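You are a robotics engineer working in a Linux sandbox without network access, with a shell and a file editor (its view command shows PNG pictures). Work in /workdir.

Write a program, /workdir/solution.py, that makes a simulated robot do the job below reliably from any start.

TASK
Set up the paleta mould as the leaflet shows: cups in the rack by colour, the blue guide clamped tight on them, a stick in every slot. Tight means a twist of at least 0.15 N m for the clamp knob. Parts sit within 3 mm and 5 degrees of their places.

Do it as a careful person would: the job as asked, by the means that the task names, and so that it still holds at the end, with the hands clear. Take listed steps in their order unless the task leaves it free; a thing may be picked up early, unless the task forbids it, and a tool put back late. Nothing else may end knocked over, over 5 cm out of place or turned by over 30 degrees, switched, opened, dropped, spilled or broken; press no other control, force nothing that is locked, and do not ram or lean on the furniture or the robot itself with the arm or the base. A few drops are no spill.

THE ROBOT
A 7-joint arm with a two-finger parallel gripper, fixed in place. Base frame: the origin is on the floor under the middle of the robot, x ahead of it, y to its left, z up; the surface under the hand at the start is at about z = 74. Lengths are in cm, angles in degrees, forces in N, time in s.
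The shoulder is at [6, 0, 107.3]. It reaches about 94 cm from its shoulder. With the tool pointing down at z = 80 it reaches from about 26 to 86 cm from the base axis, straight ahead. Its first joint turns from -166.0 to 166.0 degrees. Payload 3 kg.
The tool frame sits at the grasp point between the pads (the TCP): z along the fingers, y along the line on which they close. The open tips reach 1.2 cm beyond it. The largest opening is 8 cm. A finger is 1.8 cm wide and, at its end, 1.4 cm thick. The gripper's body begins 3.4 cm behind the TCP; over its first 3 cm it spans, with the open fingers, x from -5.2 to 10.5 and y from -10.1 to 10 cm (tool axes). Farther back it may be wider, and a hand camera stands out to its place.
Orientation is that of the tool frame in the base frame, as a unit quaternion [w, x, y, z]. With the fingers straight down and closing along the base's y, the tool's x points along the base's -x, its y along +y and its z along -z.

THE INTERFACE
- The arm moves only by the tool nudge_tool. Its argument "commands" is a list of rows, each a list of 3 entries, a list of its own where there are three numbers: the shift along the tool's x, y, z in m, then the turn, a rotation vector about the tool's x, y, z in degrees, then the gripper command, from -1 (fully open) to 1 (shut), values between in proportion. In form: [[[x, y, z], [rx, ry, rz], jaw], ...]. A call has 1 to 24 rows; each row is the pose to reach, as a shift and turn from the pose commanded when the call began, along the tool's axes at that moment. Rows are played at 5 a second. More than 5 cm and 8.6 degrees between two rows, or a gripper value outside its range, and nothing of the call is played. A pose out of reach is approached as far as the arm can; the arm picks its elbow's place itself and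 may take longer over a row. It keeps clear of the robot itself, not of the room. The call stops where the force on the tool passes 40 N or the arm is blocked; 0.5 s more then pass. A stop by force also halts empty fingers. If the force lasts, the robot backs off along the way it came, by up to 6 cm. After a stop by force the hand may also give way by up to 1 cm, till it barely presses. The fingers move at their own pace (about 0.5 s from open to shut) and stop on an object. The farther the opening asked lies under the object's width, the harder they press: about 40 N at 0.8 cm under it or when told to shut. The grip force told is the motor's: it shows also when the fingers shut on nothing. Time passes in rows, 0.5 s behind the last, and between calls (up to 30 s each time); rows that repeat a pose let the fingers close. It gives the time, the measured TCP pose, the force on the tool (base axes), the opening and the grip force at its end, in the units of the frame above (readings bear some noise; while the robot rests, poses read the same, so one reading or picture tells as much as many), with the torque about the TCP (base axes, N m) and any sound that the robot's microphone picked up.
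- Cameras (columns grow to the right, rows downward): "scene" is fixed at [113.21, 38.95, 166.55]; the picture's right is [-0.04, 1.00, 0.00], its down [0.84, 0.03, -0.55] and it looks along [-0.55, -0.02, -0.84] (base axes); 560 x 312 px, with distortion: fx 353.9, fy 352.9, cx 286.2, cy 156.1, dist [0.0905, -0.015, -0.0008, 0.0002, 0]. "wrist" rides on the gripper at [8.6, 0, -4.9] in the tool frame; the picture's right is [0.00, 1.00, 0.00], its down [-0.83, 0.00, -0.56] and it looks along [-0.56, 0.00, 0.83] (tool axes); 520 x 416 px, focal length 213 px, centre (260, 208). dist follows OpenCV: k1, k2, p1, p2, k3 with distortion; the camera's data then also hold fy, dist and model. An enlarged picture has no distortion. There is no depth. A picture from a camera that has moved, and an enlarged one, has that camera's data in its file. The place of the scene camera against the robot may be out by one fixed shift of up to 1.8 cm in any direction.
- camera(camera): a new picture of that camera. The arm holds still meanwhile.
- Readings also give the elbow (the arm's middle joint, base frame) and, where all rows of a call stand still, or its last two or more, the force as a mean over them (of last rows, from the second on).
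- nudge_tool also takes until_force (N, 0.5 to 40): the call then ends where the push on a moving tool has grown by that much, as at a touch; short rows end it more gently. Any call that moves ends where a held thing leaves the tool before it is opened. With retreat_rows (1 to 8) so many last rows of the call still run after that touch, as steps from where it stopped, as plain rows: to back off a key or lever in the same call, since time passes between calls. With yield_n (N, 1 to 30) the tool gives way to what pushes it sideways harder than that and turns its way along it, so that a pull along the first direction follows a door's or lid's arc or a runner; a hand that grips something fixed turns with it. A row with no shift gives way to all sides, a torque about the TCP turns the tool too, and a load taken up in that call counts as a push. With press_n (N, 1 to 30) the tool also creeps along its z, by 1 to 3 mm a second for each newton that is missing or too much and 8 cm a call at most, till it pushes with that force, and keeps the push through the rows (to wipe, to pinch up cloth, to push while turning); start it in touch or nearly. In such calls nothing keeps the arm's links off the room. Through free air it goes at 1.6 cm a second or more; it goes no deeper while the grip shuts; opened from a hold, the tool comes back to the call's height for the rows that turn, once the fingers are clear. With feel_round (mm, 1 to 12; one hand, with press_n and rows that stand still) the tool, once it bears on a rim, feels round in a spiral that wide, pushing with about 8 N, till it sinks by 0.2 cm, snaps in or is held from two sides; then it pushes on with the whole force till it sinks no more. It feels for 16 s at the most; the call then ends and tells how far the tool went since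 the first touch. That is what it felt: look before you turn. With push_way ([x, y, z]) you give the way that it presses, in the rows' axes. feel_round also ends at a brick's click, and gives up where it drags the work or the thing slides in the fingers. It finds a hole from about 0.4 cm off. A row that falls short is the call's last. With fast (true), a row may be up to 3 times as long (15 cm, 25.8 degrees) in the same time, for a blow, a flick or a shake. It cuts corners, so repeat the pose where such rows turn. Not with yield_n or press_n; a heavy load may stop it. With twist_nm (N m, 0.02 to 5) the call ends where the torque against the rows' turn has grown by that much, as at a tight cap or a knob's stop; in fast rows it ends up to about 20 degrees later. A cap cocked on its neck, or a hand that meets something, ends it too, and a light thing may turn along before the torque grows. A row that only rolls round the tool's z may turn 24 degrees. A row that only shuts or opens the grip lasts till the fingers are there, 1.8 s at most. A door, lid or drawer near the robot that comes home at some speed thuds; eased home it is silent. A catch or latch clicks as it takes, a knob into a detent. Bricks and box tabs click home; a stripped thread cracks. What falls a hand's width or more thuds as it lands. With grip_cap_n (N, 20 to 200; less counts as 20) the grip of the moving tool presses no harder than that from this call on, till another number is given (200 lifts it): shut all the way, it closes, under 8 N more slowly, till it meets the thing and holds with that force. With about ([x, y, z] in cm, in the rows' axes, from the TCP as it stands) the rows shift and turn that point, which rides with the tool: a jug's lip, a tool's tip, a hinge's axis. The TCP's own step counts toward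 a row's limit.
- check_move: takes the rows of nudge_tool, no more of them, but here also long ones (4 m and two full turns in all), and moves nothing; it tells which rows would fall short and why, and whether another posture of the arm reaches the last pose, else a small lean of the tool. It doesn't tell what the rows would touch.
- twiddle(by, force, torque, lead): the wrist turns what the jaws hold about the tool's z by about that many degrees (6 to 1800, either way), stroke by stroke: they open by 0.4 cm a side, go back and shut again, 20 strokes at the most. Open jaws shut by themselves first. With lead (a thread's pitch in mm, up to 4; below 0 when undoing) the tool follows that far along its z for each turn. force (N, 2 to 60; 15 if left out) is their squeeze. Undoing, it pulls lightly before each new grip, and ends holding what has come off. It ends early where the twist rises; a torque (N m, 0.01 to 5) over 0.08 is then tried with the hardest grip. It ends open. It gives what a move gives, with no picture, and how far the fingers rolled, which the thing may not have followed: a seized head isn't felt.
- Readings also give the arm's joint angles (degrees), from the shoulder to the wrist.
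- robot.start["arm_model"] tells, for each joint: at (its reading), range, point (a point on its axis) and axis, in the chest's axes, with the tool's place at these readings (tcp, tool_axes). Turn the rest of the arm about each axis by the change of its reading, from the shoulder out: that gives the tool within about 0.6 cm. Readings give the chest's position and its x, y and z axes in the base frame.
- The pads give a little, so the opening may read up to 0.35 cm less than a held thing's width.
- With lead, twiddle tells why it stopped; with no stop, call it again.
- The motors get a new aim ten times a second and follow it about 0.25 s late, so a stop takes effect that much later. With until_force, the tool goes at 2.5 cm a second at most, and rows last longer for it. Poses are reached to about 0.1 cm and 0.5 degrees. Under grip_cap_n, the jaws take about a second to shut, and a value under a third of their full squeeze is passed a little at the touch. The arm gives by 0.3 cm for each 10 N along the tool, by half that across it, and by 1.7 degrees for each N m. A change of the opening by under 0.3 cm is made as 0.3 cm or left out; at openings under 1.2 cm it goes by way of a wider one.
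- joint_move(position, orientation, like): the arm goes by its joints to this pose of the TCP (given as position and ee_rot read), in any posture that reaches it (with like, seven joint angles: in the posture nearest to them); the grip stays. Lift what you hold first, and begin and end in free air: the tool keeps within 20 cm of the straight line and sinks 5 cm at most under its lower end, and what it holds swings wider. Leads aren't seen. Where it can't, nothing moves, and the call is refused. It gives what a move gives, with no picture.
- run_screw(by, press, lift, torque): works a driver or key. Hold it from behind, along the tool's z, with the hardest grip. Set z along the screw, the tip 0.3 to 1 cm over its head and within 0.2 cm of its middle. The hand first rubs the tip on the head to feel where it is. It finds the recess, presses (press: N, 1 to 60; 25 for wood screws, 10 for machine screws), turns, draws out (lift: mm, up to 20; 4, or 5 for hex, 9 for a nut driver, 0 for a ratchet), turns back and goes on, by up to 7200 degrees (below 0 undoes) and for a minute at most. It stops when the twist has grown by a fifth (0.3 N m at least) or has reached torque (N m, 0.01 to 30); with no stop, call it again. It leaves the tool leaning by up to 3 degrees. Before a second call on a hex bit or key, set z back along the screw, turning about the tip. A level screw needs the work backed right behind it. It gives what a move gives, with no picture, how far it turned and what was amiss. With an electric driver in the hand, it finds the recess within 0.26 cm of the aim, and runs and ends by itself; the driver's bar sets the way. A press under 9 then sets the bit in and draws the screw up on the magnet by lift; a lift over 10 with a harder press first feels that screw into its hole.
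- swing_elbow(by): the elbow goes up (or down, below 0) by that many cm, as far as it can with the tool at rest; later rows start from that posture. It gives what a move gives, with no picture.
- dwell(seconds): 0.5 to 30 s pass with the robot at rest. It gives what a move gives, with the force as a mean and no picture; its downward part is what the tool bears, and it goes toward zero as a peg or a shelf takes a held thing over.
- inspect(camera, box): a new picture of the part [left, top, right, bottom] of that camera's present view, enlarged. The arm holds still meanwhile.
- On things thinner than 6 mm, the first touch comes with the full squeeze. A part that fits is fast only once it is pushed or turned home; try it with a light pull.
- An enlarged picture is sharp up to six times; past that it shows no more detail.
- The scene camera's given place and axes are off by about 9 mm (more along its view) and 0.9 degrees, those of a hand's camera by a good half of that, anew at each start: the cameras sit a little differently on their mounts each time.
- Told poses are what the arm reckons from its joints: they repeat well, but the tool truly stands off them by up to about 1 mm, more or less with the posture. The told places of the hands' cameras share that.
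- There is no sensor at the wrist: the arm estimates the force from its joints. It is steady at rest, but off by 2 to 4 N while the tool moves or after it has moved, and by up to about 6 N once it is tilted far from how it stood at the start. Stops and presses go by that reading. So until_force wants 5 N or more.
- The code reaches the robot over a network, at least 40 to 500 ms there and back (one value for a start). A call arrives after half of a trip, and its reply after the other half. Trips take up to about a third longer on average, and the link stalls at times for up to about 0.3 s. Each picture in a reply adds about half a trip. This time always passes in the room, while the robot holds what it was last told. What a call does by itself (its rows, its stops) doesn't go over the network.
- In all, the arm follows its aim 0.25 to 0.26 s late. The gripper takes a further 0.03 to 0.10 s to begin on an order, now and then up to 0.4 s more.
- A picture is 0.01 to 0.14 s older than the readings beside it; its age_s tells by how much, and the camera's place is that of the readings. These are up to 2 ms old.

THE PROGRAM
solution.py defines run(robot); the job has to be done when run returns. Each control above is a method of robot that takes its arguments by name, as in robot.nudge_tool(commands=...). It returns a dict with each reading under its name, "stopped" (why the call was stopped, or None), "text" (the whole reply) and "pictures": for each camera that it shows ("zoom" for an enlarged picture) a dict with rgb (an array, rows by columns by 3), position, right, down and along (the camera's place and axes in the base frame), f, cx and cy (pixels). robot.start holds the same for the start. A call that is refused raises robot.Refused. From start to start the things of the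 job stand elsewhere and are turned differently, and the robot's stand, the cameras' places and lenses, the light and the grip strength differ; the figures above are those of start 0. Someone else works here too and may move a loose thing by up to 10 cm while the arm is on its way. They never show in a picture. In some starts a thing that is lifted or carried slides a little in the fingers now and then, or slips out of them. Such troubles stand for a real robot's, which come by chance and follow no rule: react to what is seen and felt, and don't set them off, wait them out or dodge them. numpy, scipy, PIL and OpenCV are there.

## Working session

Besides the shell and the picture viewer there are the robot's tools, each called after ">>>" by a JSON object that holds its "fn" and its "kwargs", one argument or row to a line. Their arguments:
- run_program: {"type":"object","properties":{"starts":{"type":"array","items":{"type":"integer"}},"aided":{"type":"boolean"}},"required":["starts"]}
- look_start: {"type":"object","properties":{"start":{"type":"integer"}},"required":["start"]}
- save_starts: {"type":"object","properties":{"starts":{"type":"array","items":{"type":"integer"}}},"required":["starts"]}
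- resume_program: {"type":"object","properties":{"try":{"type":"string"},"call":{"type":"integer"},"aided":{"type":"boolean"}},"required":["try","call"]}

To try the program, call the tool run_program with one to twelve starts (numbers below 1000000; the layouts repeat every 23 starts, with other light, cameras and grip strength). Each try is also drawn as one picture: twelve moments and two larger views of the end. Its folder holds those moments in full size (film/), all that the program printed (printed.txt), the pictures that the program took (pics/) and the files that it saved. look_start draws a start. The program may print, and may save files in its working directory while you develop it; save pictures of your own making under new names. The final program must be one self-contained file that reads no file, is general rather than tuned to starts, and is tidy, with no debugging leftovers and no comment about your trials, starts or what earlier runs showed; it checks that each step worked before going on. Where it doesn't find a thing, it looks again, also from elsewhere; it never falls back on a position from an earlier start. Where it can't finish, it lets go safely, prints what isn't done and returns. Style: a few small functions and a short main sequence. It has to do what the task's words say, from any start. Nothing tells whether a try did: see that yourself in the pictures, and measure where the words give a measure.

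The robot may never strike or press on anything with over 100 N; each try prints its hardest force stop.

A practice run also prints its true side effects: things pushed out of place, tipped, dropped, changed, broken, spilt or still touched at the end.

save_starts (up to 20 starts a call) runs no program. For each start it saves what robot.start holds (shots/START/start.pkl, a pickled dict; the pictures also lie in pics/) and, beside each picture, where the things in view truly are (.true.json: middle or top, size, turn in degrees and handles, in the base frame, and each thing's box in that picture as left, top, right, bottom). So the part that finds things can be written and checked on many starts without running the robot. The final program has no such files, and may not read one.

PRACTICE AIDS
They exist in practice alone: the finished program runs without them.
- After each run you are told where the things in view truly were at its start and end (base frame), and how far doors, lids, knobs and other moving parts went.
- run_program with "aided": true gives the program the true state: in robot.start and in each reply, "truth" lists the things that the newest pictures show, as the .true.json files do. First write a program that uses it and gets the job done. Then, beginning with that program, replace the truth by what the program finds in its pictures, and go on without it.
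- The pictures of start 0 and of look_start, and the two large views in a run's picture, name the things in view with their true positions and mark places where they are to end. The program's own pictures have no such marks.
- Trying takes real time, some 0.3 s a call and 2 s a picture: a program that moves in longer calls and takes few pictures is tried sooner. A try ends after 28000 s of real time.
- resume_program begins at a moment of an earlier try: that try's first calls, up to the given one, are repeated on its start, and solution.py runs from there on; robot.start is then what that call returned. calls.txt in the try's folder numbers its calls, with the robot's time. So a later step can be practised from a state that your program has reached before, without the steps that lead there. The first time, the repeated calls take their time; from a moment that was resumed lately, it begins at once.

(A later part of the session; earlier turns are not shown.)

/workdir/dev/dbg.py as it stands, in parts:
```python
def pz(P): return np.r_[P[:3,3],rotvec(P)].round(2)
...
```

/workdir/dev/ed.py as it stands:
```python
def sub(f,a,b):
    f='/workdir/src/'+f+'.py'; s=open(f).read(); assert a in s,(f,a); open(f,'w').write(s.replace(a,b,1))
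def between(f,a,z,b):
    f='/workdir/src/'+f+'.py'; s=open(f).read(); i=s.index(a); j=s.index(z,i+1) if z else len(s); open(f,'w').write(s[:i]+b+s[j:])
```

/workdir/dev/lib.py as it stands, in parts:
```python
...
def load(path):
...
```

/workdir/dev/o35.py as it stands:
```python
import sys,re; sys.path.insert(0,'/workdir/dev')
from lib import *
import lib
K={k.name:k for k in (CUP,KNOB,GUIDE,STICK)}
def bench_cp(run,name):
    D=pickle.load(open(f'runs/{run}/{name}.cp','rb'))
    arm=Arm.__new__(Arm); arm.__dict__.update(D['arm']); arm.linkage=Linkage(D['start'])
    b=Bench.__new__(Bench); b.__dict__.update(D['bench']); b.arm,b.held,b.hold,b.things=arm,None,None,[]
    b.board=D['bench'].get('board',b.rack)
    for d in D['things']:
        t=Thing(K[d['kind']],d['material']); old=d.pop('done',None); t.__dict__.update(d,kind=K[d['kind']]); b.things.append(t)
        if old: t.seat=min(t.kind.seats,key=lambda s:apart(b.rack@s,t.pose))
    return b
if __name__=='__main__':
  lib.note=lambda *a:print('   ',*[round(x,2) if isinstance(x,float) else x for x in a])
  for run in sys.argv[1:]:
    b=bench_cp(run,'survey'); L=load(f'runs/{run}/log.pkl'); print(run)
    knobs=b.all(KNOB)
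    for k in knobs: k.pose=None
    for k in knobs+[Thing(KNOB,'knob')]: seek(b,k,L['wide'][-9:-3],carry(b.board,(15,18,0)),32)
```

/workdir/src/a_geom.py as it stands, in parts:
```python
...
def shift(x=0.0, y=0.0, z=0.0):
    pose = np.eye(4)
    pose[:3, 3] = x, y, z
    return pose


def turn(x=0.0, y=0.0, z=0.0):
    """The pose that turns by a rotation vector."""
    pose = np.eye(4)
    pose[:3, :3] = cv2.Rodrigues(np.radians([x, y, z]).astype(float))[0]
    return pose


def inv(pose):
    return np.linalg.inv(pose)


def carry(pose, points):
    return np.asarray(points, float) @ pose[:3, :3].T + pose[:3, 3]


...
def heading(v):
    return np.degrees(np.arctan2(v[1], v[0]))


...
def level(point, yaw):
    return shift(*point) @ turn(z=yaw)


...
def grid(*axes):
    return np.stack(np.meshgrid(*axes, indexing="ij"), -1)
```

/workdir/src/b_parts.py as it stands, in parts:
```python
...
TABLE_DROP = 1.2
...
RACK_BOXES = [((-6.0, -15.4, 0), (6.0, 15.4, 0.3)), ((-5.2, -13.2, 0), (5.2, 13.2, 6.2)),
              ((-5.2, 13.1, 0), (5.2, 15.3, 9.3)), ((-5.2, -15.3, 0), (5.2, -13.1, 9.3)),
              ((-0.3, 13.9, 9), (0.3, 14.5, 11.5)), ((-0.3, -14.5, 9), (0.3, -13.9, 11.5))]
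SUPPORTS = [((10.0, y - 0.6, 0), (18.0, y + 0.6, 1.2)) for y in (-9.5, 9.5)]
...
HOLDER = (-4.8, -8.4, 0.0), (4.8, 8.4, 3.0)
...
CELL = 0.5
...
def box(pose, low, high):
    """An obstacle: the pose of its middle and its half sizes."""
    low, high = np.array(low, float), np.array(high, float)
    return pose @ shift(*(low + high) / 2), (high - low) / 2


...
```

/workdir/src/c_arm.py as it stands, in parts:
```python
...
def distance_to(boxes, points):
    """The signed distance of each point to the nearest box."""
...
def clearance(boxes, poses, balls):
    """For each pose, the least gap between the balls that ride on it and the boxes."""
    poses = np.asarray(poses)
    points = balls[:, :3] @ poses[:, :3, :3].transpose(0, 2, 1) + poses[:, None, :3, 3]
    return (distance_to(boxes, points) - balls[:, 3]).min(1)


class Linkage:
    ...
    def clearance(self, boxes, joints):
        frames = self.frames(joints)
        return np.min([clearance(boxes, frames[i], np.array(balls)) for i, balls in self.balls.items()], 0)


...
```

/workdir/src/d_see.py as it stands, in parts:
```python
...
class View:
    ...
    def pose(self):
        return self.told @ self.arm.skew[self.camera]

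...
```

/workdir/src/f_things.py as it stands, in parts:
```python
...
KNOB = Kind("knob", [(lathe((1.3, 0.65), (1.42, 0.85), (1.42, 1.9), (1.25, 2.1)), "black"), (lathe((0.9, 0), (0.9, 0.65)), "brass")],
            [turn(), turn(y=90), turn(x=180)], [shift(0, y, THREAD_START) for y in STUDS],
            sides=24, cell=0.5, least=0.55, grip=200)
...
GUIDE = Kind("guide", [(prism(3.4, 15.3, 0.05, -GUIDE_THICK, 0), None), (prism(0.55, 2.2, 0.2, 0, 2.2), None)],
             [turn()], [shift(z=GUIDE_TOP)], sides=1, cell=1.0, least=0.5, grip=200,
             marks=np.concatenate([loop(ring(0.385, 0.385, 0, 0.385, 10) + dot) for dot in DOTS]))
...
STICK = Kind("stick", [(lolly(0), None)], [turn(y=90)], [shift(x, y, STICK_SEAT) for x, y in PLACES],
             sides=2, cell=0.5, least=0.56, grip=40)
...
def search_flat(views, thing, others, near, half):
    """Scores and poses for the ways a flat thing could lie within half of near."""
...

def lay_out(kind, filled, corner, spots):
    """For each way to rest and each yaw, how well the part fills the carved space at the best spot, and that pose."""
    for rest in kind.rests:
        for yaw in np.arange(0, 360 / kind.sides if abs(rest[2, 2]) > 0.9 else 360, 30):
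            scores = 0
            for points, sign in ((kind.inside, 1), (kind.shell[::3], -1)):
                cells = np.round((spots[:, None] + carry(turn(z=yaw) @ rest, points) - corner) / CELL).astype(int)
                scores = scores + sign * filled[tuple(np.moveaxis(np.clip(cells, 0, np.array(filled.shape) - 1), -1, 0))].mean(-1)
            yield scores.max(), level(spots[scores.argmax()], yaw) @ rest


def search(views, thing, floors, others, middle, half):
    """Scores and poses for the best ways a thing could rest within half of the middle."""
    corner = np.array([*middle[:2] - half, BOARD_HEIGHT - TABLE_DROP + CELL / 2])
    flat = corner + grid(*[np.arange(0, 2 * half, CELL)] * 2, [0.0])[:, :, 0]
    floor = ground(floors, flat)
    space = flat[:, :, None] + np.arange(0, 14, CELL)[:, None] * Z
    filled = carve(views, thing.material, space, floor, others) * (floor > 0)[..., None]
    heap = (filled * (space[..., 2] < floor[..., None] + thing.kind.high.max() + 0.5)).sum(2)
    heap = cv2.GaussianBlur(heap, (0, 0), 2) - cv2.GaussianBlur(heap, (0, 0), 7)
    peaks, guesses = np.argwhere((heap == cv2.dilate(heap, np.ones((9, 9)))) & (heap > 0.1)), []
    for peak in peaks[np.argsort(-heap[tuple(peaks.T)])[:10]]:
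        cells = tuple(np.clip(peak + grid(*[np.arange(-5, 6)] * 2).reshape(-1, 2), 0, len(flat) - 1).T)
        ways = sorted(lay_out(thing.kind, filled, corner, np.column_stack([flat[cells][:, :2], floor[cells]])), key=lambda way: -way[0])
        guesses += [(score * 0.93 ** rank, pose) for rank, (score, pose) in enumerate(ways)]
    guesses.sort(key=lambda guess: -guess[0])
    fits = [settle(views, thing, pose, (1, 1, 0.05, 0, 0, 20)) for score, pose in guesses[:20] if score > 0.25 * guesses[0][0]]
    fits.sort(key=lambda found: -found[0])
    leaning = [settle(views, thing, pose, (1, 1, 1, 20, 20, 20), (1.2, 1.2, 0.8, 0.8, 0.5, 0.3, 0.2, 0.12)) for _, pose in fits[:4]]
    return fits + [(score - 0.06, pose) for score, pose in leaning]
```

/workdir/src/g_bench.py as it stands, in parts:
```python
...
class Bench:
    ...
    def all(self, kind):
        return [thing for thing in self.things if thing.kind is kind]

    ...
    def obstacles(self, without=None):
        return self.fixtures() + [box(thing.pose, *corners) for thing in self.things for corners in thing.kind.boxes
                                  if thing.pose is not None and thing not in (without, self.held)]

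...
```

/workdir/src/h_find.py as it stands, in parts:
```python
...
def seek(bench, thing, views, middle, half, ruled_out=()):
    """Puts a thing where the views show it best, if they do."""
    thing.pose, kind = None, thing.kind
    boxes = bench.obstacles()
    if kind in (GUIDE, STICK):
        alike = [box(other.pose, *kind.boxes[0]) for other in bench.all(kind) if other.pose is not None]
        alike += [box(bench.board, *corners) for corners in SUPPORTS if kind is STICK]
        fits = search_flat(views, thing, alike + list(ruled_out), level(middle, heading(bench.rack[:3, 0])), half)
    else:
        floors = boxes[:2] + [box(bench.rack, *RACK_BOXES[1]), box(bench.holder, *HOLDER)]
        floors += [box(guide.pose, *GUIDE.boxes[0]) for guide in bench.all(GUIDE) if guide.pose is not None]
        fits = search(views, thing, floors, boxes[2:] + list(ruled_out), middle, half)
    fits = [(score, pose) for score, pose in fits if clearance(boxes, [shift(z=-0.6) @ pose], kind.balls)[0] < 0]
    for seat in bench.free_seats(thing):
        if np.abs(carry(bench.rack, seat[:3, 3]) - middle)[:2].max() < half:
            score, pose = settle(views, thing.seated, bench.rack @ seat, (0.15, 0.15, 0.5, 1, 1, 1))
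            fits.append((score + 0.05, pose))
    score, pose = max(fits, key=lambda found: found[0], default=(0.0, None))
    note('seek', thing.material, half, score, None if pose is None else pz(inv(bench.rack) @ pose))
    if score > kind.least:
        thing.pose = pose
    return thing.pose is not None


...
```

```bash
cd /workdir && python3 - <<'E'
import sys; sys.path.insert(0,'dev')
from ed import *
sub('f_things','BOARD_HEIGHT - TABLE_DROP + CELL / 2])','BOARD_HEIGHT - TABLE_DROP - CELL / 2])')
between('h_find','    boxes = bench.obstacles()\n    if kind in','    for seat in bench.free_seats','''    boxes = bench.obstacles()
    taken = [box(other.pose, *kind.boxes[0]) for other in bench.all(kind) if other.pose is not None] + list(ruled_out)
    if kind in (GUIDE, STICK):
        supports = [box(bench.board, *corners) for corners in SUPPORTS if kind is STICK]
        fits = search_flat(views, thing, taken + supports, level(middle, heading(bench.rack[:3, 0])), half)
    else:
        floors = boxes[:2] + [box(bench.rack, *RACK_BOXES[1]), box(bench.holder, *HOLDER)]
        floors += [box(guide.pose, *GUIDE.boxes[0]) for guide in bench.all(GUIDE) if guide.pose is not None]
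        fits = search(views, thing, floors, boxes[2:] + taken, middle, half)
    fits = [(score, pose) for score, pose in fits
            if clearance(boxes, [shift(z=-0.6) @ pose], kind.balls)[0] < 0 < distance_to(taken, carry(pose, kind.middle))]
''')
E
python3 dev/o35.py 028_start12 028_start14 028_start20; dev/mk t7
```

```text
028_start12
    seek knob 32 0.8 [19.91 19.72  0.02  0.    0.    1.83]
    seek knob 32 0.73 [  24.49   26.39    0.21  114.33   23.8  -114.33]
    seek knob 32 0.68 [48.13 44.42 -1.2   0.    0.    0.3 ]
028_start14
    seek knob 32 0.77 [ 16.47  19.87  -0.    -0.    -0.   -97.4 ]
    seek knob 32 0.65 [22.6  -6.01  0.11  5.3  89.89 -5.3 ]
    seek knob 32 0.61 [ -2.61  -7.82   6.19   0.     0.   -89.89]
028_start20
    seek knob 32 0.87 [ 15.33  41.39  -1.21   0.     0.   -42.09]
    seek knob 32 0.56 [ 25.68  27.02   0.15  79.5   62.06 -79.5 ]
    seek knob 32 0.63 [ -2.64  -7.58   6.17   0.     0.   -46.68]
```

```bash
cd /workdir && cat > dev/o37.py <<'E'
import sys,re; sys.path.insert(0,'/workdir/dev')
from o35 import *
run='028_start20'; b=bench_cp(run,'survey'); L=load(f'runs/{run}/log.pkl'); k=b.all(KNOB)[1]; P=k.pose; k.pose=None
V=L['wide'][-9:-3]; old=lib.lay_out
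def lo(kind,filled,corner,spots):
    r=list(old(kind,filled,corner,spots)); print(pz(inv(b.rack)@shift(*spots[60]))[:3],np.array([s for s,_ in r]))
    if np.linalg.norm(spots[60]-P[:3,3])<4:
        c=np.round((spots[60]-corner)/CELL).astype(int); print(filled[c[0]-6:c[0]+7,c[1],:8].T[::-1])
    return r
lib.lay_out=lo
seek(b,k,V,carry(b.board,(15,18,0)),32); print(len(KNOB.inside),len(KNOB.shell))
E
python3 dev/o37.py
```

```text
[ 13.69 -22.36   0.  ] [0.35 0.4  0.41 0.43 0.42 0.46 0.43 0.42 0.48 0.46 0.46 0.5  0.47 0.35]
[25.28 26.09 -1.2 ] [0.42 0.44 0.44 0.47 0.46 0.44 0.42 0.45 0.44 0.43 0.43 0.44 0.44 0.44]
[[0.   0.   0.   0.   0.   0.   0.   0.   0.   0.   0.   0.   0.  ]
 [0.   0.   0.   0.   0.   0.02 0.02 0.   0.   0.   0.   0.   0.  ]
 [0.   0.   0.   0.01 0.02 0.09 0.48 0.07 0.01 0.   0.   0.   0.  ]
 [0.   0.   0.   0.02 0.09 0.32 0.07 0.07 0.01 0.06 0.   0.   0.  ]
 [0.   0.   0.   0.01 0.23 0.83 0.2  0.11 0.4  0.3  0.   0.   0.  ]
 [0.   0.   0.   0.   0.25 1.   0.98 0.54 0.8  0.43 0.   0.   0.  ]
 [0.   0.   0.   0.   0.   0.85 1.   1.   0.93 0.09 0.   0.   0.  ]
 [0.   0.   0.   0.   0.   0.   0.   0.   0.   0.   0.   0.   0.  ]]
[-2.59 -7.54  6.2 ] [0.26 0.23 0.25 0.26 0.24 0.24 0.24 0.23 0.25 0.27 0.24 0.23 0.24 0.18]
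[46.49 31.07 -1.2 ] [0.25 0.26 0.22 0.17 0.18 0.21 0.24 0.23 0.21 0.16 0.18 0.2  0.23 0.25]
[ 2.36 -6.83  6.2 ] [0.14 0.16 0.17 0.14 0.14 0.17 0.15 0.15 0.16 0.15 0.15 0.16 0.17 0.1 ]
[15.01 39.16  0.  ] [0.17 0.3  0.32 0.31 0.28 0.3  0.33 0.31 0.28 0.29 0.28 0.25 0.27 0.08]
[46.88 10.92 -1.2 ] [0.06 0.05 0.05 0.06 0.05 0.06 0.06 0.05 0.05 0.05 0.05 0.06 0.06 0.06]
[16.42 43.4  -1.2 ] [0.01 0.07 0.09 0.08 0.08 0.09 0.09 0.07 0.08 0.1  0.08 0.11 0.11 0.01]
[41.9  24.35 -1.2 ] [0.04 0.04 0.05 0.05 0.05 0.07 0.05 0.04 0.06 0.05 0.05 0.06 0.06 0.04]
[46.87 17.29 -1.2 ] [0.04 0.03 0.03 0.03 0.03 0.03 0.03 0.03 0.03 0.03 0.03 0.03 0.03 0.04]
seek knob 32 0.557852261953253 [ 25.68  27.02   0.15  79.5   62.06 -79.5 ]
51 214
```

```bash
cd /workdir && python3 - <<'E'
import sys; sys.path.insert(0,'dev')
from ed import *
between('f_things','def lay_out','def search(views','''def lay_out(kind, rest, filled, corner, spots):
    """For each yaw of a part that rests so, how well it fills the carved space at the best spot, and that pose; the best first."""
    ways = []
    for yaw in np.arange(0, 360 / kind.sides if abs(rest[2, 2]) > 0.9 else 360, 30):
        scores = 0
        for points, sign in ((kind.inside, 1), (kind.shell[::3], -1)):
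            cells = np.round((spots[:, None] + carry(turn(z=yaw) @ rest, points) - corner) / CELL).astype(int)
            scores = scores + sign * filled[tuple(np.moveaxis(np.clip(cells, 0, np.array(filled.shape) - 1), -1, 0))].mean(-1)
        ways.append((scores.max(), level(spots[scores.argmax()], yaw) @ rest))
    return sorted(ways, key=lambda way: -way[0])


''')
between('f_things','    for peak in peaks[np','    guesses.sort','''    for peak, rest in itertools.product(peaks[np.argsort(-heap[tuple(peaks.T)])[:10]], thing.kind.rests):
        cells = tuple(np.clip(peak + grid(*[np.arange(-5, 6)] * 2).reshape(-1, 2), 0, len(flat) - 1).T)
        ways = lay_out(thing.kind, rest, filled, corner, np.column_stack([flat[cells][:, :2], floor[cells]]))
        guesses += [(score * 0.9 ** rank, pose) for rank, (score, pose) in enumerate(ways)]
''')
sub('f_things','guesses[:20]','guesses[:24]')
E
python3 dev/o35.py 028_start12 028_start14 028_start20; dev/mk t7
```

```text
028_start12
    seek knob 32 0.8 [19.91 19.72  0.02  0.    0.    1.83]
    seek knob 32 0.73 [  24.49   26.39    0.21  114.33   23.8  -114.33]
    seek knob 32 0.68 [48.13 44.42 -1.2   0.    0.    0.3 ]
028_start14
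    seek knob 32 0.77 [ 16.47  19.87  -0.    -0.    -0.   -97.4 ]
    seek knob 32 0.65 [22.6  -6.01  0.11  5.3  89.89 -5.3 ]
    seek knob 32 0.61 [ -2.61  -7.82   6.19   0.     0.   -89.89]
028_start20
    seek knob 32 0.87 [ 15.33  41.39  -1.21   0.     0.   -42.09]
    seek knob 32 0.71 [ 25.85  26.23   0.87 168.92 -62.19  -0.  ]
    seek knob 32 0.63 [ -2.64  -7.58   6.17   0.     0.   -46.68]
```

>>> {"fn": "run_program", "kwargs": {
  "starts": [8,9,21,13,0,18],
  "aided": true
}}

```text
start 8: the program ran to its end; ended at 924 s after 570 calls; force stops 0; side effects: none; picture: runs/029_start8/film.png
truly, at the start (base frame, cm): red paleta cup middle [68.1, 27.4, 79.6], turned 138.0 degrees; paleta stick middle [35.2, 67.1, 80.9], turned 135.0 degrees; red paleta cup middle [79.1, 33.1, 79.6], turned -165.0 degrees; paleta stick middle [31.0, 62.8, 80.9], turned 135.0 degrees; yellow paleta cup middle [62.6, 29.8, 79.6], turned -127.0 degrees; paleta stick middle [32.3, 70.0, 80.9], turned 135.0 degrees; yellow paleta cup middle [73.6, 43.1, 79.6], turned 84.0 degrees; paleta stick middle [28.0, 65.8, 80.9], turned 135.0 degrees; green paleta cup middle [80.9, 40.7, 79.6], turned -11.0 degrees; paleta stick middle [29.3, 73.0, 80.9], turned 135.0 degrees; green paleta cup middle [66.0, 19.8, 79.6], turned -178.0 degrees; paleta stick middle [25.1, 68.8, 80.9], turned 135.0 degrees; purple paleta cup middle [70.5, 33.4, 79.6], turned 74.0 degrees; paleta stick middle [26.3, 76.0, 80.9], turned 135.0 degrees; purple paleta cup middle [76.4, 20.8, 79.6], turned 79.0 degrees; paleta stick middle [22.1, 71.7, 80.9], turned 135.0 degrees
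truly, at the end (base frame, cm): red paleta cup middle [56.4, 41.9, 80.1], turned 135.0 degrees; paleta stick middle [35.2, 67.1, 80.9], turned 135.0 degrees; paleta stick middle [31.0, 62.8, 80.9], turned 135.0 degrees; yellow paleta cup middle [52.1, 46.3, 80.1], turned -45.0 degrees; paleta stick middle [32.3, 70.0, 80.9], turned 135.0 degrees; paleta stick middle [29.3, 73.0, 80.9], turned 135.0 degrees; green paleta cup middle [47.7, 50.7, 80.1], turned -45.0 degrees; purple paleta cup middle [43.3, 55.1, 80.1], turned 135.0 degrees; paleta stick middle [26.3, 76.0, 80.9], turned 135.0 degrees; stick guide middle [48.0, 46.6, 86.1], turned 135.0 degrees; clamp knob middle [58.1, 36.6, 86.4], turned 10.0 degrees; clamp knob middle [60.0, 70.6, 75.3], turned 142.0 degrees; paleta work board middle [52.0, 50.6, 76.1], turned 135.0 degrees; paleta rack middle [48.1, 46.7, 81.0], turned 135.0 degrees
EXC Trouble('the knob is out of reach')

start 9: the program ran to its end; ended at 1893 s after 954 calls; force stops 0; side effects: none; picture: runs/029_start9/film.png
truly, at the start (base frame, cm): red paleta cup middle [66.9, 31.8, 79.6], turned -8.0 degrees; paleta stick middle [28.2, 67.1, 80.9], turned 135.0 degrees; red paleta cup middle [79.8, 34.6, 79.6], turned 73.0 degrees; paleta stick middle [23.9, 62.8, 80.9], turned 135.0 degrees; yellow paleta cup middle [46.8, 26.7, 79.6], turned 169.0 degrees; paleta stick middle [25.2, 70.0, 80.9], turned 135.0 degrees; yellow paleta cup middle [62.6, 40.6, 79.6], turned 135.0 degrees; paleta stick middle [21.0, 65.8, 80.9], turned 135.0 degrees; green paleta cup middle [70.1, 41.8, 79.6], turned 154.0 degrees; paleta stick middle [22.3, 73.0, 80.9], turned 135.0 degrees; green paleta cup middle [62.7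, 14.1, 79.6], turned 27.0 degrees; paleta stick middle [18.0, 68.8, 80.9], turned 135.0 degrees; purple paleta cup middle [57.3, 35.3, 79.6], turned 135.0 degrees; paleta stick middle [19.3, 76.0, 80.9], turned 135.0 degrees; purple paleta cup middle [66.3, 21.5, 79.6], turned -67.0 degrees; paleta stick middle [15.0, 71.7, 80.9], turned 135.0 degrees
truly, at the end (base frame, cm): paleta stick middle [32.7, 51.2, 81.8], turned 135.0 degrees; red paleta cup middle [49.4, 41.8, 80.1], turned 136.0 degrees; paleta stick middle [36.3, 54.9, 81.8], turned 135.0 degrees; yellow paleta cup middle [41.3, 42.5, 80.1], turned -45.0 degrees; yellow paleta cup middle [45.1, 46.1, 80.1], turned 135.0 degrees; green paleta cup middle [37.0, 46.9, 80.1], turned 135.0 degrees; paleta stick middle [45.2, 46.0, 81.8], turned 135.0 degrees; green paleta cup middle [40.7, 50.5, 80.1], turned 135.0 degrees; paleta stick middle [41.5, 42.3, 81.8], turned 135.0 degrees; purple paleta cup middle [36.2, 54.9, 80.1], turned 135.0 degrees; paleta stick middle [40.7, 50.5, 81.8], turned 134.0 degrees; purple paleta cup middle [32.5, 51.2, 80.1], turned -45.0 degrees; paleta stick middle [37.0, 46.9, 81.8], turned 135.0 degrees; stick guide middle [41.1, 46.4, 86.1], turned 135.0 degrees; clamp knob middle [31.0, 56.5, 86.4], turned 121.0 degrees; clamp knob middle [51.1, 36.5, 86.4], turned 27.0 degrees

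start 21: the program ran to its end; ended at 494 s after 314 calls; force stops 0; side effects: none; picture: runs/029_start21/film.png
truly, at the start (base frame, cm): red paleta cup middle [62.7, 25.0, 79.6], turned -150.0 degrees; paleta stick middle [31.7, 63.5, 80.9], turned 135.0 degrees; red paleta cup middle [84.5, 26.6, 79.6], turned -156.0 degrees; paleta stick middle [27.5, 59.3, 80.9], turned 135.0 degrees; yellow paleta cup middle [54.8, 22.8, 79.6], turned 91.0 degrees; paleta stick middle [28.8, 66.5, 80.9], turned 135.0 degrees; yellow paleta cup middle [68.7, 37.8, 79.6], turned -101.0 degrees; paleta stick middle [24.5, 62.3, 80.9], turned 135.0 degrees; green paleta cup middle [73.8, 31.2, 79.6], turned 137.0 degrees; paleta stick middle [25.8, 69.5, 80.9], turned 135.0 degrees; green paleta cup middle [66.5, 11.4, 79.6], turned 22.0 degrees; paleta stick middle [21.5, 65.2, 80.9], turned 135.0 degrees; purple paleta cup middle [60.8, 31.8, 79.6], turned 135.0 degrees; paleta stick middle [22.8, 72.4, 80.9], turned 135.0 degrees; purple paleta cup middle [74.5, 23.2, 79.6], turned 49.0 degrees; paleta stick middle [18.6, 68.2, 80.9], turned 135.0 degrees
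truly, at the end (base frame, cm): paleta stick middle [31.6, 63.4, 80.9], turned 135.0 degrees; red paleta cup middle [52.9, 38.4, 80.1], turned -45.0 degrees; paleta stick middle [27.4, 59.1, 80.9], turned 135.0 degrees; paleta stick middle [28.6, 66.3, 80.9], turned 135.0 degrees; yellow paleta cup middle [48.5, 42.7, 80.1], turned -45.0 degrees; paleta stick middle [24.4, 62.1, 80.9], turned 135.0 degrees; paleta stick middle [25.6, 69.3, 80.9], turned 135.0 degrees; green paleta cup middle [44.1, 47.1, 80.1], turned 135.0 degrees; paleta stick middle [21.4, 65.0, 80.9], turned 135.0 degrees; purple paleta cup middle [39.7, 51.4, 80.1], turned 135.0 degrees; paleta stick middle [22.7, 72.3, 80.9], turned 135.0 degrees; paleta stick middle [18.4, 68.0, 80.9], turned 135.0 degrees; stick guide middle [44.4, 43.0, 86.1], turned 135.0 degrees; clamp knob middle [23.6, 76.0, 76.2], turned -112.0 degrees; clamp knob middle [43.1, 78.3, 75.3], turned 163.0 degrees; paleta work board middle [48.4, 46.9, 76.1], turned 135.0 degrees
EXC Trouble('the knob is out of reach')

start 13: the program ran to its end; ended at 1063 s after 635 calls; force stops 0; side effects: none; picture: runs/029_start13/film.png
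truly, at the start (base frame, cm): red paleta cup middle [73.8, 25.9, 79.6], turned 162.0 degrees; paleta stick middle [35.3, 67.1, 80.9], turned 135.0 degrees; red paleta cup middle [85.4, 35.3, 79.6], turned 102.0 degrees; paleta stick middle [31.0, 62.8, 80.9], turned 135.0 degrees; yellow paleta cup middle [54.6, 25.3, 79.6], turned -31.0 degrees; paleta stick middle [32.3, 70.0, 80.9], turned 135.0 degrees; yellow paleta cup middle [69.7, 40.6, 79.6], turned 135.0 degrees; paleta stick middle [28.0, 65.8, 80.9], turned 135.0 degrees; green paleta cup middle [74.8, 43.1, 79.6], turned 81.0 degrees; paleta stick middle [29.3, 73.0, 80.9], turned 135.0 degrees; green paleta cup middle [79.2, 12.8, 75.1], turned 44.0 degrees; paleta stick middle [25.1, 68.8, 80.9], turned 135.0 degrees; purple paleta cup middle [64.4, 35.3, 79.6], turned 135.0 degrees; paleta stick middle [26.4, 76.0, 80.9], turned 135.0 degrees; purple paleta cup middle [80.1, 22.3, 79.6], turned 59.0 degrees; paleta stick middle [22.1, 71.7, 80.9], turned 135.0 degrees
truly, at the end (base frame, cm): paleta stick middle [35.3, 67.1, 80.9], turned 135.0 degrees; paleta stick middle [31.0, 62.8, 80.9], turned 135.0 degrees; paleta stick middle [32.3, 70.0, 80.9], turned 135.0 degrees; paleta stick middle [28.0, 65.8, 80.9], turned 135.0 degrees; paleta stick middle [29.3, 73.0, 80.9], turned 135.0 degrees; paleta stick middle [25.1, 68.7, 80.9], turned 135.0 degrees; purple paleta cup middle [43.2, 55.0, 80.1], turned 135.0 degrees; paleta stick middle [26.4, 76.0, 80.9], turned 135.0 degrees; purple paleta cup middle [39.7, 51.3, 80.1], turned -45.0 degrees; paleta stick middle [22.1, 71.7, 80.9], turned 135.0 degrees; stick guide middle [48.1, 46.5, 86.1], turned 135.0 degrees; clamp knob middle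 [46.3, 74.8, 76.2], turned 129.0 degrees; clamp knob middle [38.0, 56.6, 86.4], turned 105.0 degrees; paleta work board middle [52.0, 50.5, 76.1], turned 135.0 degrees; paleta rack middle [48.1, 46.6, 81.0], turned 135.0 degrees
EXC Trouble('no clear way for the arm')

start 0: the program ran to its end; ended at 376 s after 263 calls; force stops 0; side effects: none; picture: runs/029_start0/film.png
truly, at the start (base frame, cm): red paleta cup middle [65.9, 23.5, 79.6], turned -87.0 degrees; paleta stick middle [31.7, 63.5, 80.9], turned 135.0 degrees; red paleta cup middle [88.3, 18.9, 75.1], turned 40.0 degrees; paleta stick middle [27.5, 59.3, 80.9], turned 135.0 degrees; yellow paleta cup middle [54.4, 26.4, 79.6], turned -139.0 degrees; paleta stick middle [28.7, 66.5, 80.9], turned 135.0 degrees; yellow paleta cup middle [73.5, 44.7, 79.6], turned -25.0 degrees; paleta stick middle [24.5, 62.3, 80.9], turned 135.0 degrees; green paleta cup middle [76.4, 33.9, 79.6], turned 3.0 degrees; paleta stick middle [25.8, 69.5, 80.9], turned 135.0 degrees; green paleta cup middle [62.2, 15.6, 79.6], turned -15.0 degrees; paleta stick middle [21.5, 65.2, 80.9], turned 135.0 degrees; purple paleta cup middle [60.8, 31.8, 79.6], turned 135.0 degrees; paleta stick middle [22.8, 72.4, 80.9], turned 135.0 degrees; purple paleta cup middle [75.7, 22.0, 79.6], turned 150.0 degrees; paleta stick middle [18.6, 68.2, 80.9], turned 135.0 degrees
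truly, at the end (base frame, cm): red paleta cup middle [49.2, 34.7, 80.1], turned -45.0 degrees; paleta stick middle [31.7, 63.5, 80.9], turned 135.0 degrees; red paleta cup middle [88.3, 18.9, 75.1], turned 40.0 degrees; paleta stick middle [27.5, 59.3, 80.9], turned 135.0 degrees; yellow paleta cup middle [54.4, 26.4, 79.6], turned -139.0 degrees; paleta stick middle [28.7, 66.5, 80.9], turned 135.0 degrees; yellow paleta cup middle [44.8, 39.1, 80.1], turned -45.0 degrees; paleta stick middle [24.5, 62.3, 80.9], turned 135.0 degrees; green paleta cup middle [40.5, 43.5, 80.1], turned 135.0 degrees; paleta stick middle [25.8, 69.5, 80.9], turned 135.0 degrees; green paleta cup middle [44.1, 47.2, 80.1], turned 135.0 degrees; paleta stick middle [21.5, 65.2, 80.9], turned 135.0 degrees; purple paleta cup middle [39.8, 51.6, 80.1], turned 134.0 degrees; paleta stick middle [22.8, 72.4, 80.9], turned 135.0 degrees; purple paleta cup middle [36.1, 47.8, 80.1], turned -45.0 degrees; paleta stick middle [18.6, 68.2, 80.9], turned 135.0 degrees
EXC Trouble('the red cup is out of reach')

start 18: the program ran to its end; ended at 1636 s after 713 calls; force stops 0; side effects: none; picture: runs/029_start18/film.png
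truly, at the start (base frame, cm): red paleta cup middle [73.5, 19.1, 79.6], turned 135.0 degrees; paleta stick middle [38.8, 56.5, 80.9], turned 135.0 degrees; red paleta cup middle [87.0, 15.3, 79.6], turned 176.0 degrees; paleta stick middle [34.6, 52.2, 80.9], turned 135.0 degrees; yellow paleta cup middle [61.9, 16.3, 79.6], turned -29.0 degrees; paleta stick middle [35.8, 59.4, 80.9], turned 135.0 degrees; yellow paleta cup middle [79.0, 32.7, 79.6], turned 161.0 degrees; paleta stick middle [31.6, 55.2, 80.9], turned 135.0 degrees; green paleta cup middle [81.9, 25.3, 79.6], turned 158.0 degrees; paleta stick middle [32.9, 62.4, 80.9], turned 135.0 degrees; green paleta cup middle [74.1, 2.2, 79.6], turned 41.0 degrees; paleta stick middle [28.6, 58.2, 80.9], turned 135.0 degrees; purple paleta cup middle [67.9, 24.7, 79.6], turned 135.0 degrees; paleta stick middle [29.9, 65.4, 80.9], turned 135.0 degrees; purple paleta cup middle [85.5, 4.4, 75.1], turned 40.0 degrees; paleta stick middle [25.6, 61.1, 80.9], turned 135.0 degrees
truly, at the end (base frame, cm): red paleta cup middle [59.7, 31.5, 80.1], turned 136.0 degrees; red paleta cup middle [56.1, 27.7, 80.1], turned -44.0 degrees; paleta stick middle [42.7, 40.7, 81.8], turned 136.0 degrees; yellow paleta cup middle [51.5, 32.0, 80.1], turned -44.0 degrees; yellow paleta cup middle [55.2, 35.7, 80.1], turned -44.0 degrees; paleta stick middle [46.4, 44.3, 81.8], turned 136.0 degrees; green paleta cup middle [47.2, 36.3, 80.1], turned -45.0 degrees; paleta stick middle [55.3, 35.8, 81.8], turned 136.0 degrees; green paleta cup middle [50.8, 40.1, 80.1], turned 136.0 degrees; paleta stick middle [51.6, 32.1, 81.8], turned 136.0 degrees; purple paleta cup middle [46.3, 44.4, 80.1], turned 136.0 degrees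; paleta stick middle [50.8, 40.0, 81.8], turned 136.0 degrees; purple paleta cup middle [42.7, 40.6, 80.1], turned -44.0 degrees; paleta stick middle [47.3, 36.3, 81.8], turned 136.0 degrees; stick guide middle [51.2, 36.0, 86.1], turned 136.0 degrees; clamp knob middle [41.0, 45.8, 86.4], turned 107.0 degrees
```

```bash
cd /workdir; cat > dev/ev.sh <<'E'
#!/bin/sh
# events of runs
for r in "$@"; do echo "== $r"; grep -E "TROUBLE|  !|BYST|CHECK|RACK|END|Trouble:" runs/$r/out.txt | grep -v "it sank and bears" | sed 's/CHECKPOINT /@/; s/  */ /g; s/; the commanded pose.*{}//' | cut -c1-${W:-110} | awk '{k=$0; sub(/^\[[0-9]*\]/,"",k); k=substr(k,1,30); if(k==p){n++} else {if(n)printf "(x%d)",n+1; n=0; printf "%s%s", (index($0,"@")?" ":"\n"), $0}; p=k} END{print ""}'; done
E
chmod +x dev/ev.sh; dev/ev.sh 029_start8 029_start9 029_start21 029_start13 029_start0 029_start18
```

```text
== 029_start8
 [29] @survey
[201] ! nudge_tool t=273.3 stopped in row 5: the held thing left the tool [73.58, 42.91, 86.43] [23.9, 58.4, 1
[201] TROUBLE the yellow cup is not in the hand [ 15.44 -20.65 11.23 -56.31 159.18 5.34] 1.18 [414] @cups [439] @guide
[458] ! nudge_tool t=610.2 stopped in row 17: the arm was blocked (upper arm on something outside); the comman
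[458] TROUBLE the fingers met something at the knob [ 21.27 -2.91 4.51 -36.21 160.63 4.76] 4.1
[459] ! nudge_tool t=611.3 None {'hardest press of base, trunk or arm so far': '42 N'} [65.24, 59.39, 83.71] [
[460] ! nudge_tool t=612.6 None {'hardest press of base, trunk or arm so far': '42 N'} [65.28, 59.39, 89.65] [
[461] ! nudge_tool t=616.6 None {'hardest press of base, trunk or arm so far': '42 N'} [56.1, 61.55, 91.81] [6
[464] ! nudge_tool t=619.8 None {'hardest press of base, trunk or arm so far': '42 N'} [62.69, 57.1, 89.83] [4
[467] ! nudge_tool t=623.0 None {'hardest press of base, trunk or arm so far': '42 N'} [67.05, 50.9, 91.77] [3
[468] ! nudge_tool t=623.8 None {'hardest press of base, trunk or arm so far': '42 N'} [67.07, 50.81, 91.74] [
[471] ! nudge_tool t=627.0 None {'hardest press of base, trunk or arm so far': '42 N'} [67.04, 50.82, 91.7] [3
[472] ! nudge_tool t=631.0 None {'hardest press of base, trunk or arm so far': '42 N'} [64.39, 59.64, 90.36] [
[473] ! swing_elbow t=632.2 None {'hardest press of base, trunk or arm so far': '42 N'} [64.36, 59.64, 90.48] 
[474] ! nudge_tool t=633.7 None {'hardest press of base, trunk or arm so far': '42 N'} [64.39, 59.63, 81.45] [
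[477] ! nudge_tool t=635.0 None {'hardest press of base, trunk or arm so far': '42 N'} [64.63, 59.65, 81.13] [
[478] ! nudge_tool t=639.2 None {'hardest press of base, trunk or arm so far': '42 N'} [64.66, 59.79, 77.13] [
[479] ! nudge_tool t=640.5 None {'hardest press of base, trunk or arm so far': '42 N'} [64.66, 59.8, 77.15] [4
[480] ! nudge_tool t=642.1 None {'hardest press of base, trunk or arm so far': '42 N'} [64.64, 59.78, 80.56] [
[483] ! nudge_tool t=644.2 None {'hardest press of base, trunk or arm so far': '42 N'} [64.68, 59.74, 92.36] [
[484] ! nudge_tool t=649.5 None {'hardest press of base, trunk or arm so far': '42 N'} [25.64, 70.7, 93.28] [7
[485] ! nudge_tool t=653.3 None {'hardest press of base, trunk or arm so far': '42 N'} [4.34, 61.86, 92.31] [9
[486] ! nudge_tool t=654.9 None {'hardest press of base, trunk or arm so far': '42 N'} [4.53, 61.94, 80.37] [9
[487] ! nudge_tool t=655.8 None {'hardest press of base, trunk or arm so far': '42 N'} [4.43, 61.93, 80.03] [9
[488] ! nudge_tool t=660.4 None {'hardest press of base, trunk or arm so far': '42 N'} [4.54, 61.87, 76.03] [8
[489] ! nudge_tool t=662.2 None {'hardest press of base, trunk or arm so far': '42 N'} [4.55, 61.84, 76.03] [8
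[490] ! nudge_tool t=663.6 None {'hardest press of base, trunk or arm so far': '42 N'} [4.44, 61.88, 79.69] [9
[491] ! nudge_tool t=664.9 None {'hardest press of base, trunk or arm so far': '42 N'} [4.51, 61.86, 85.73] [9
[492] ! nudge_tool t=667.6 None {'hardest press of base, trunk or arm so far': '42 N'} [1.33, 59.92, 88.51] [1
[495] ! nudge_tool t=670.5 None {'hardest press of base, trunk or arm so far': '42 N'} [4.35, 61.51, 89.08] [9
[498] ! nudge_tool t=673.1 None {'hardest press of base, trunk or arm so far': '42 N'} [5.04, 61.69, 88.96] [9
[501] ! nudge_tool t=676.0 None {'hardest press of base, trunk or arm so far': '42 N'} [5.05, 61.68, 89.0] [93
[502] ! nudge_tool t=680.0 None {'hardest press of base, trunk or arm so far': '42 N'} [3.78, 62.75, 83.58] [1
[503] ! nudge_tool t=681.0 None {'hardest press of base, trunk or arm so far': '42 N'} [3.7, 62.84, 79.53] [10
[506] ! nudge_tool t=682.2 None {'hardest press of base, trunk or arm so far': '42 N'} [3.77, 62.58, 79.22] [1
[507] ! nudge_tool t=686.2 None {'hardest press of base, trunk or arm so far': '42 N'} [3.78, 62.6, 75.62] [10
[508] ! nudge_tool t=687.5 None {'hardest press of base, trunk or arm so far': '42 N'} [3.83, 62.6, 75.63] [10
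[509] ! nudge_tool t=689.1 None {'hardest press of base, trunk or arm so far': '42 N'} [3.84, 62.61, 79.08] [1
[512] ! nudge_tool t=691.3 None {'hardest press of base, trunk or arm so far': '42 N'} [3.83, 62.65, 91.09] [1
[513] ! nudge_tool t=696.1 None {'hardest press of base, trunk or arm so far': '42 N'} [58.02, 36.43, 91.14] [
[514] ! nudge_tool t=696.9 None {'hardest press of base, trunk or arm so far': '42 N'} [58.18, 36.4, 90.06] [4
[519] ! nudge_tool t=698.4 None {'hardest press of base, trunk or arm so far': '42 N'} [58.06, 36.43, 89.74] [
[520] ! nudge_tool t=700.4 stopped in row 7: the force on the tool changed by as much as was asked; the comman
[522] ! nudge_tool t=706.7 None {'hardest press of base, trunk or arm so far': '42 N'} [58.19, 36.33, 87.56] [
[523] ! nudge_tool t=707.9 None {'hardest press of base, trunk or arm so far': '42 N'} [58.22, 36.3, 91.51] [4
[526] ! nudge_tool t=709.3 None {'hardest press of base, trunk or arm so far': '42 N'} [58.22, 36.3, 91.49] [4
[527] ! nudge_tool t=712.5 None {'hardest press of base, trunk or arm so far': '42 N'} [58.13, 36.47, 92.09] [
[528] ! swing_elbow t=713.7 None {'hardest press of base, trunk or arm so far': '42 N'} [58.16, 36.43, 92.07] 
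[531] ! nudge_tool t=715.0 None {'hardest press of base, trunk or arm so far': '42 N'} [58.04, 36.35, 91.82] [
[532] ! nudge_tool t=719.3 None {'hardest press of base, trunk or arm so far': '42 N'} [58.07, 36.45, 87.64] [
[533] ! twiddle t=758.1 None {'hardest press of base, trunk or arm so far': '42 N'} [58.12, 36.43, 87.6] [33.2
[534] ! nudge_tool t=759.3 None {'hardest press of base, trunk or arm so far': '42 N'} [58.12, 36.43, 87.6] [3
[535] ! nudge_tool t=760.2 None {'hardest press of base, trunk or arm so far': '42 N'} [58.03, 36.52, 87.6] [3
[536] ! twiddle t=799.2 None {'hardest press of base, trunk or arm so far': '42 N'} [58.12, 36.42, 87.62] [32.
[537] ! nudge_tool t=800.4 None {'hardest press of base, trunk or arm so far': '42 N'} [58.12, 36.42, 87.62] [
[538] ! nudge_tool t=801.3 None {'hardest press of base, trunk or arm so far': '42 N'} [58.05, 36.54, 87.6] [3
[539] ! twiddle t=840.9 None {'hardest press of base, trunk or arm so far': '42 N'} [58.17, 36.44, 87.48] [32.
[540] ! nudge_tool t=842.1 None {'hardest press of base, trunk or arm so far': '42 N'} [58.17, 36.44, 87.48] [
[541] ! nudge_tool t=843.1 None {'hardest press of base, trunk or arm so far': '42 N'} [58.07, 36.55, 87.49] [
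[542] ! twiddle t=881.4 None {'hardest press of base, trunk or arm so far': '42 N'} [58.16, 36.44, 87.51] [32.
[543] ! nudge_tool t=882.6 None {'hardest press of base, trunk or arm so far': '42 N'} [58.16, 36.44, 87.51] [
[544] ! nudge_tool t=883.6 None {'hardest press of base, trunk or arm so far': '42 N'} [58.04, 36.56, 87.5] [3
[545] ! twiddle t=895.1 the twist at the wrist rose to the torque asked for {'hardest press of base, trunk or 
[546] ! nudge_tool t=896.2 None {'hardest press of base, trunk or arm so far': '42 N'} [58.15, 36.45, 87.5] [3
[547] ! nudge_tool t=897.2 None {'hardest press of base, trunk or arm so far': '42 N'} [58.01, 36.56, 87.52] [
[550] ! nudge_tool t=898.6 None {'hardest press of base, trunk or arm so far': '42 N'} [57.99, 36.59, 92.51] [
[551] ! nudge_tool t=901.8 None {'hardest press of base, trunk or arm so far': '42 N'} [56.76, 61.82, 90.65] [
[554] ! nudge_tool t=905.0 None {'hardest press of base, trunk or arm so far': '42 N'} [61.7, 55.71, 92.09] [4
[557] ! nudge_tool t=908.3 None {'hardest press of base, trunk or arm so far': '42 N'} [67.76, 51.09, 90.57] [
[558] ! swing_elbow t=909.2 None {'hardest press of base, trunk or arm so far': '42 N'} [67.77, 51.09, 90.59] 
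[561] ! nudge_tool t=915.7 None {'hardest press of base, trunk or arm so far': '42 N'} [51.23, 67.85, 90.32] [
[564] ! nudge_tool t=918.1 None {'hardest press of base, trunk or arm so far': '42 N'} [54.59, 63.3, 95.93] [4
[567] ! nudge_tool t=920.6 None {'hardest press of base, trunk or arm so far': '42 N'} [59.81, 61.3, 90.53] [3
[569] TROUBLE the knob is out of reach [ 18.78 2.32 15.34 -61.87 156.9 6.26] 4.14
[570] ! nudge_tool t=924.1 None {'hardest press of base, trunk or arm so far': '42 N'} [59.79, 61.29, 94.51] [
[570] TROUBLE the knob is out of reach [ 18.77 2.3 19.31 -61.77 157.12 6.32] 4.14(x13)
<run_path>.Trouble: the knob is out of reach
== 029_start9
 [28] @survey
[143] ! nudge_tool t=267.1 stopped in row 7: the held thing left the tool; the commanded pose is now the measu
[143] TROUBLE a move was stopped: stopped in row 7: the held thing left the tool; the commanded pose is now th
[192] BYSTANDER purple cup 0.11
[193] TROUBLE something has moved [ 5.93 -27.89 5.74 -149.36 63.46 42.86] 6.16
[370] ! nudge_tool t=655.7 stopped in row 5: the held thing left the tool [68.15, 25.16, 87.06] [28.6, 35.1, -
[370] TROUBLE the purple cup is not in the hand [ 3.92 -34.37 11.86 36.55 176.05 0.26] 0.2
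[402] ! nudge_tool t=708.1 stopped in row 4: the held thing left the tool; the commanded pose is now the measu
[402] TROUBLE a move was stopped: stopped in row 4: the held thing left the tool; the commanded pose is now th
[478] ! nudge_tool t=839.0 stopped in row 5: the held thing left the tool [67.73, 25.86, 87.07] [29.2, 35.0, -
[478] TROUBLE the purple cup is not in the hand [ 4.12 -33.57 11.87 35.49 176.33 0.5 ] 0.53 [524] @cups [553] @guide [737] @knobs [953] @sticks
[954] END cpu 101.8 MB 581
== 029_start21
 [28] @survey [232] @cups [260] @guide
[279] TROUBLE the knob was missed [ 11.42 38.62 2.52 178.12 -5.54 22.93] 0.0(x2)
[314] TROUBLE the knob is out of reach [ 8.69 32.71 17.69 -123.92 130.37 0.19] 1.29(x12)
<run_path>.Trouble: the knob is out of reach
== 029_start13
 [30] @survey
[66] TROUBLE the purple cup sits badly in the hand [ 5.76 -39.65 10.13 22.49 -178.27 -0.05] 2.4
[97] ! nudge_tool t=164.3 stopped in row 5: the held thing left the tool; the commanded pose is now the measur
[97] TROUBLE a move was stopped: stopped in row 5: the held thing left the tool; the commanded pose is now the
[438] ! nudge_tool t=628.6 stopped in row 5: the held thing left the tool [5.05, 61.9, 79.36] [55.0, 42.0, 37.
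[440] TROUBLE the green cup sits askew in the hand [ -19.76 41.22 4.18 -106.79 110.85 30.92] 3.96 [507] @cups [530] @guide
[610] ! nudge_tool t=1014.3 stopped in row 15: the arm was blocked (forearm on something outside); the command
[610] TROUBLE the fingers met something at the knob [ 18.81 20.86 4.07 -71.14 135.92 17.51] 4.16
[611] ! nudge_tool t=1015.4 None {'hardest press of base, trunk or arm so far': '44 N'} [46.66, 74.53, 83.28] 
[612] ! nudge_tool t=1016.9 None {'hardest press of base, trunk or arm so far': '44 N'} [46.58, 74.54, 92.23] 
[613] ! nudge_tool t=1021.8 None {'hardest press of base, trunk or arm so far': '44 N'} [37.0, 73.52, 92.31] [
[614] ! nudge_tool t=1022.5 None {'hardest press of base, trunk or arm so far': '44 N'} [37.02, 73.6, 91.29] [
[617] ! nudge_tool t=1025.8 None {'hardest press of base, trunk or arm so far': '44 N'} [43.17, 68.99, 92.72] 
[620] ! nudge_tool t=1028.9 None {'hardest press of base, trunk or arm so far': '44 N'} [50.46, 66.16, 91.23] 
[623] ! nudge_tool t=1032.2 None {'hardest press of base, trunk or arm so far': '44 N'} [50.45, 66.16, 91.23] 
[623] TROUBLE no clear way for the arm [ 15.57 12.27 16.03 -99.46 137.98 10.73] 4.16
[624] ! nudge_tool t=1034.6 None {'hardest press of base, trunk or arm so far': '44 N'} [50.45, 66.16, 91.23] 
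[624] TROUBLE no clear way for the arm [ 15.57 12.27 16.03 -99.46 137.98 10.73] 4.16
[625] ! nudge_tool t=1037.0 None {'hardest press of base, trunk or arm so far': '44 N'} [50.45, 66.16, 91.23] 
[625] TROUBLE no clear way for the arm [ 15.57 12.27 16.03 -99.46 137.98 10.73] 4.16
[626] ! nudge_tool t=1039.4 None {'hardest press of base, trunk or arm so far': '44 N'} [50.45, 66.16, 91.23] 
[626] TROUBLE no clear way for the arm [ 15.57 12.27 16.03 -99.46 137.98 10.73] 4.16
[627] ! nudge_tool t=1042.0 None {'hardest press of base, trunk or arm so far': '44 N'} [50.45, 66.16, 91.23] 
[627] TROUBLE no clear way for the arm [ 15.57 12.27 16.03 -99.46 137.98 10.73] 4.16
[628] ! nudge_tool t=1044.6 None {'hardest press of base, trunk or arm so far': '44 N'} [50.45, 66.16, 91.23] 
[628] TROUBLE no clear way for the arm [ 15.57 12.27 16.03 -99.46 137.98 10.73] 4.16
[629] ! nudge_tool t=1047.2 None {'hardest press of base, trunk or arm so far': '44 N'} [50.45, 66.16, 91.23] 
[629] TROUBLE no clear way for the arm [ 15.57 12.27 16.03 -99.46 137.98 10.73] 4.16
[630] ! nudge_tool t=1049.9 None {'hardest press of base, trunk or arm so far': '44 N'} [50.45, 66.16, 91.23] 
[630] TROUBLE no clear way for the arm [ 15.57 12.27 16.03 -99.46 137.98 10.73] 4.16
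[631] ! nudge_tool t=1052.5 None {'hardest press of base, trunk or arm so far': '44 N'} [50.45, 66.16, 91.23] 
[631] TROUBLE no clear way for the arm [ 15.57 12.27 16.03 -99.46 137.98 10.73] 4.16
[632] ! nudge_tool t=1055.1 None {'hardest press of base, trunk or arm so far': '44 N'} [50.45, 66.16, 91.23] 
[632] TROUBLE no clear way for the arm [ 15.57 12.27 16.03 -99.46 137.98 10.73] 4.16
[633] ! nudge_tool t=1057.6 None {'hardest press of base, trunk or arm so far': '44 N'} [50.45, 66.16, 91.23] 
[633] TROUBLE no clear way for the arm [ 15.57 12.27 16.03 -99.46 137.98 10.73] 4.16
[634] ! nudge_tool t=1060.2 None {'hardest press of base, trunk or arm so far': '44 N'} [50.45, 66.16, 91.23] 
[634] TROUBLE no clear way for the arm [ 15.57 12.27 16.03 -99.46 137.98 10.73] 4.16
[635] ! nudge_tool t=1062.8 None {'hardest press of base, trunk or arm so far': '44 N'} [50.45, 66.16, 91.23] 
[635] TROUBLE no clear way for the arm [ 15.57 12.27 16.03 -99.46 137.98 10.73] 4.16
<run_path>.Trouble: no clear way for the arm
== 029_start0
 [28] @survey
[167] ! nudge_tool t=247.3 stopped in row 5: the held thing left the tool [60.85, 31.76, 98.64] [18.7, 19.8, 1
[167] TROUBLE a move was stopped: stopped in row 5: the held thing left the tool; the commanded pose is now th
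[262] TROUBLE the red cup is out of reach [ 5.13 -51.82 15.16 -33.09 164.91 3.37] 3.82(x14)
<run_path>.Trouble: the red cup is out of reach
== 029_start18
 [31] @survey [306] @cups [329] @guide
[345] TROUBLE something has moved [ 20.59 -5.81 5.57 -60.05 154.21 7.98] 4.1
[450] RACK 0.79 [-0.39 0.26 0. 0. 0. 1.21] [480] @knobs [712] @sticks
[713] END cpu 66.69 MB 371
```

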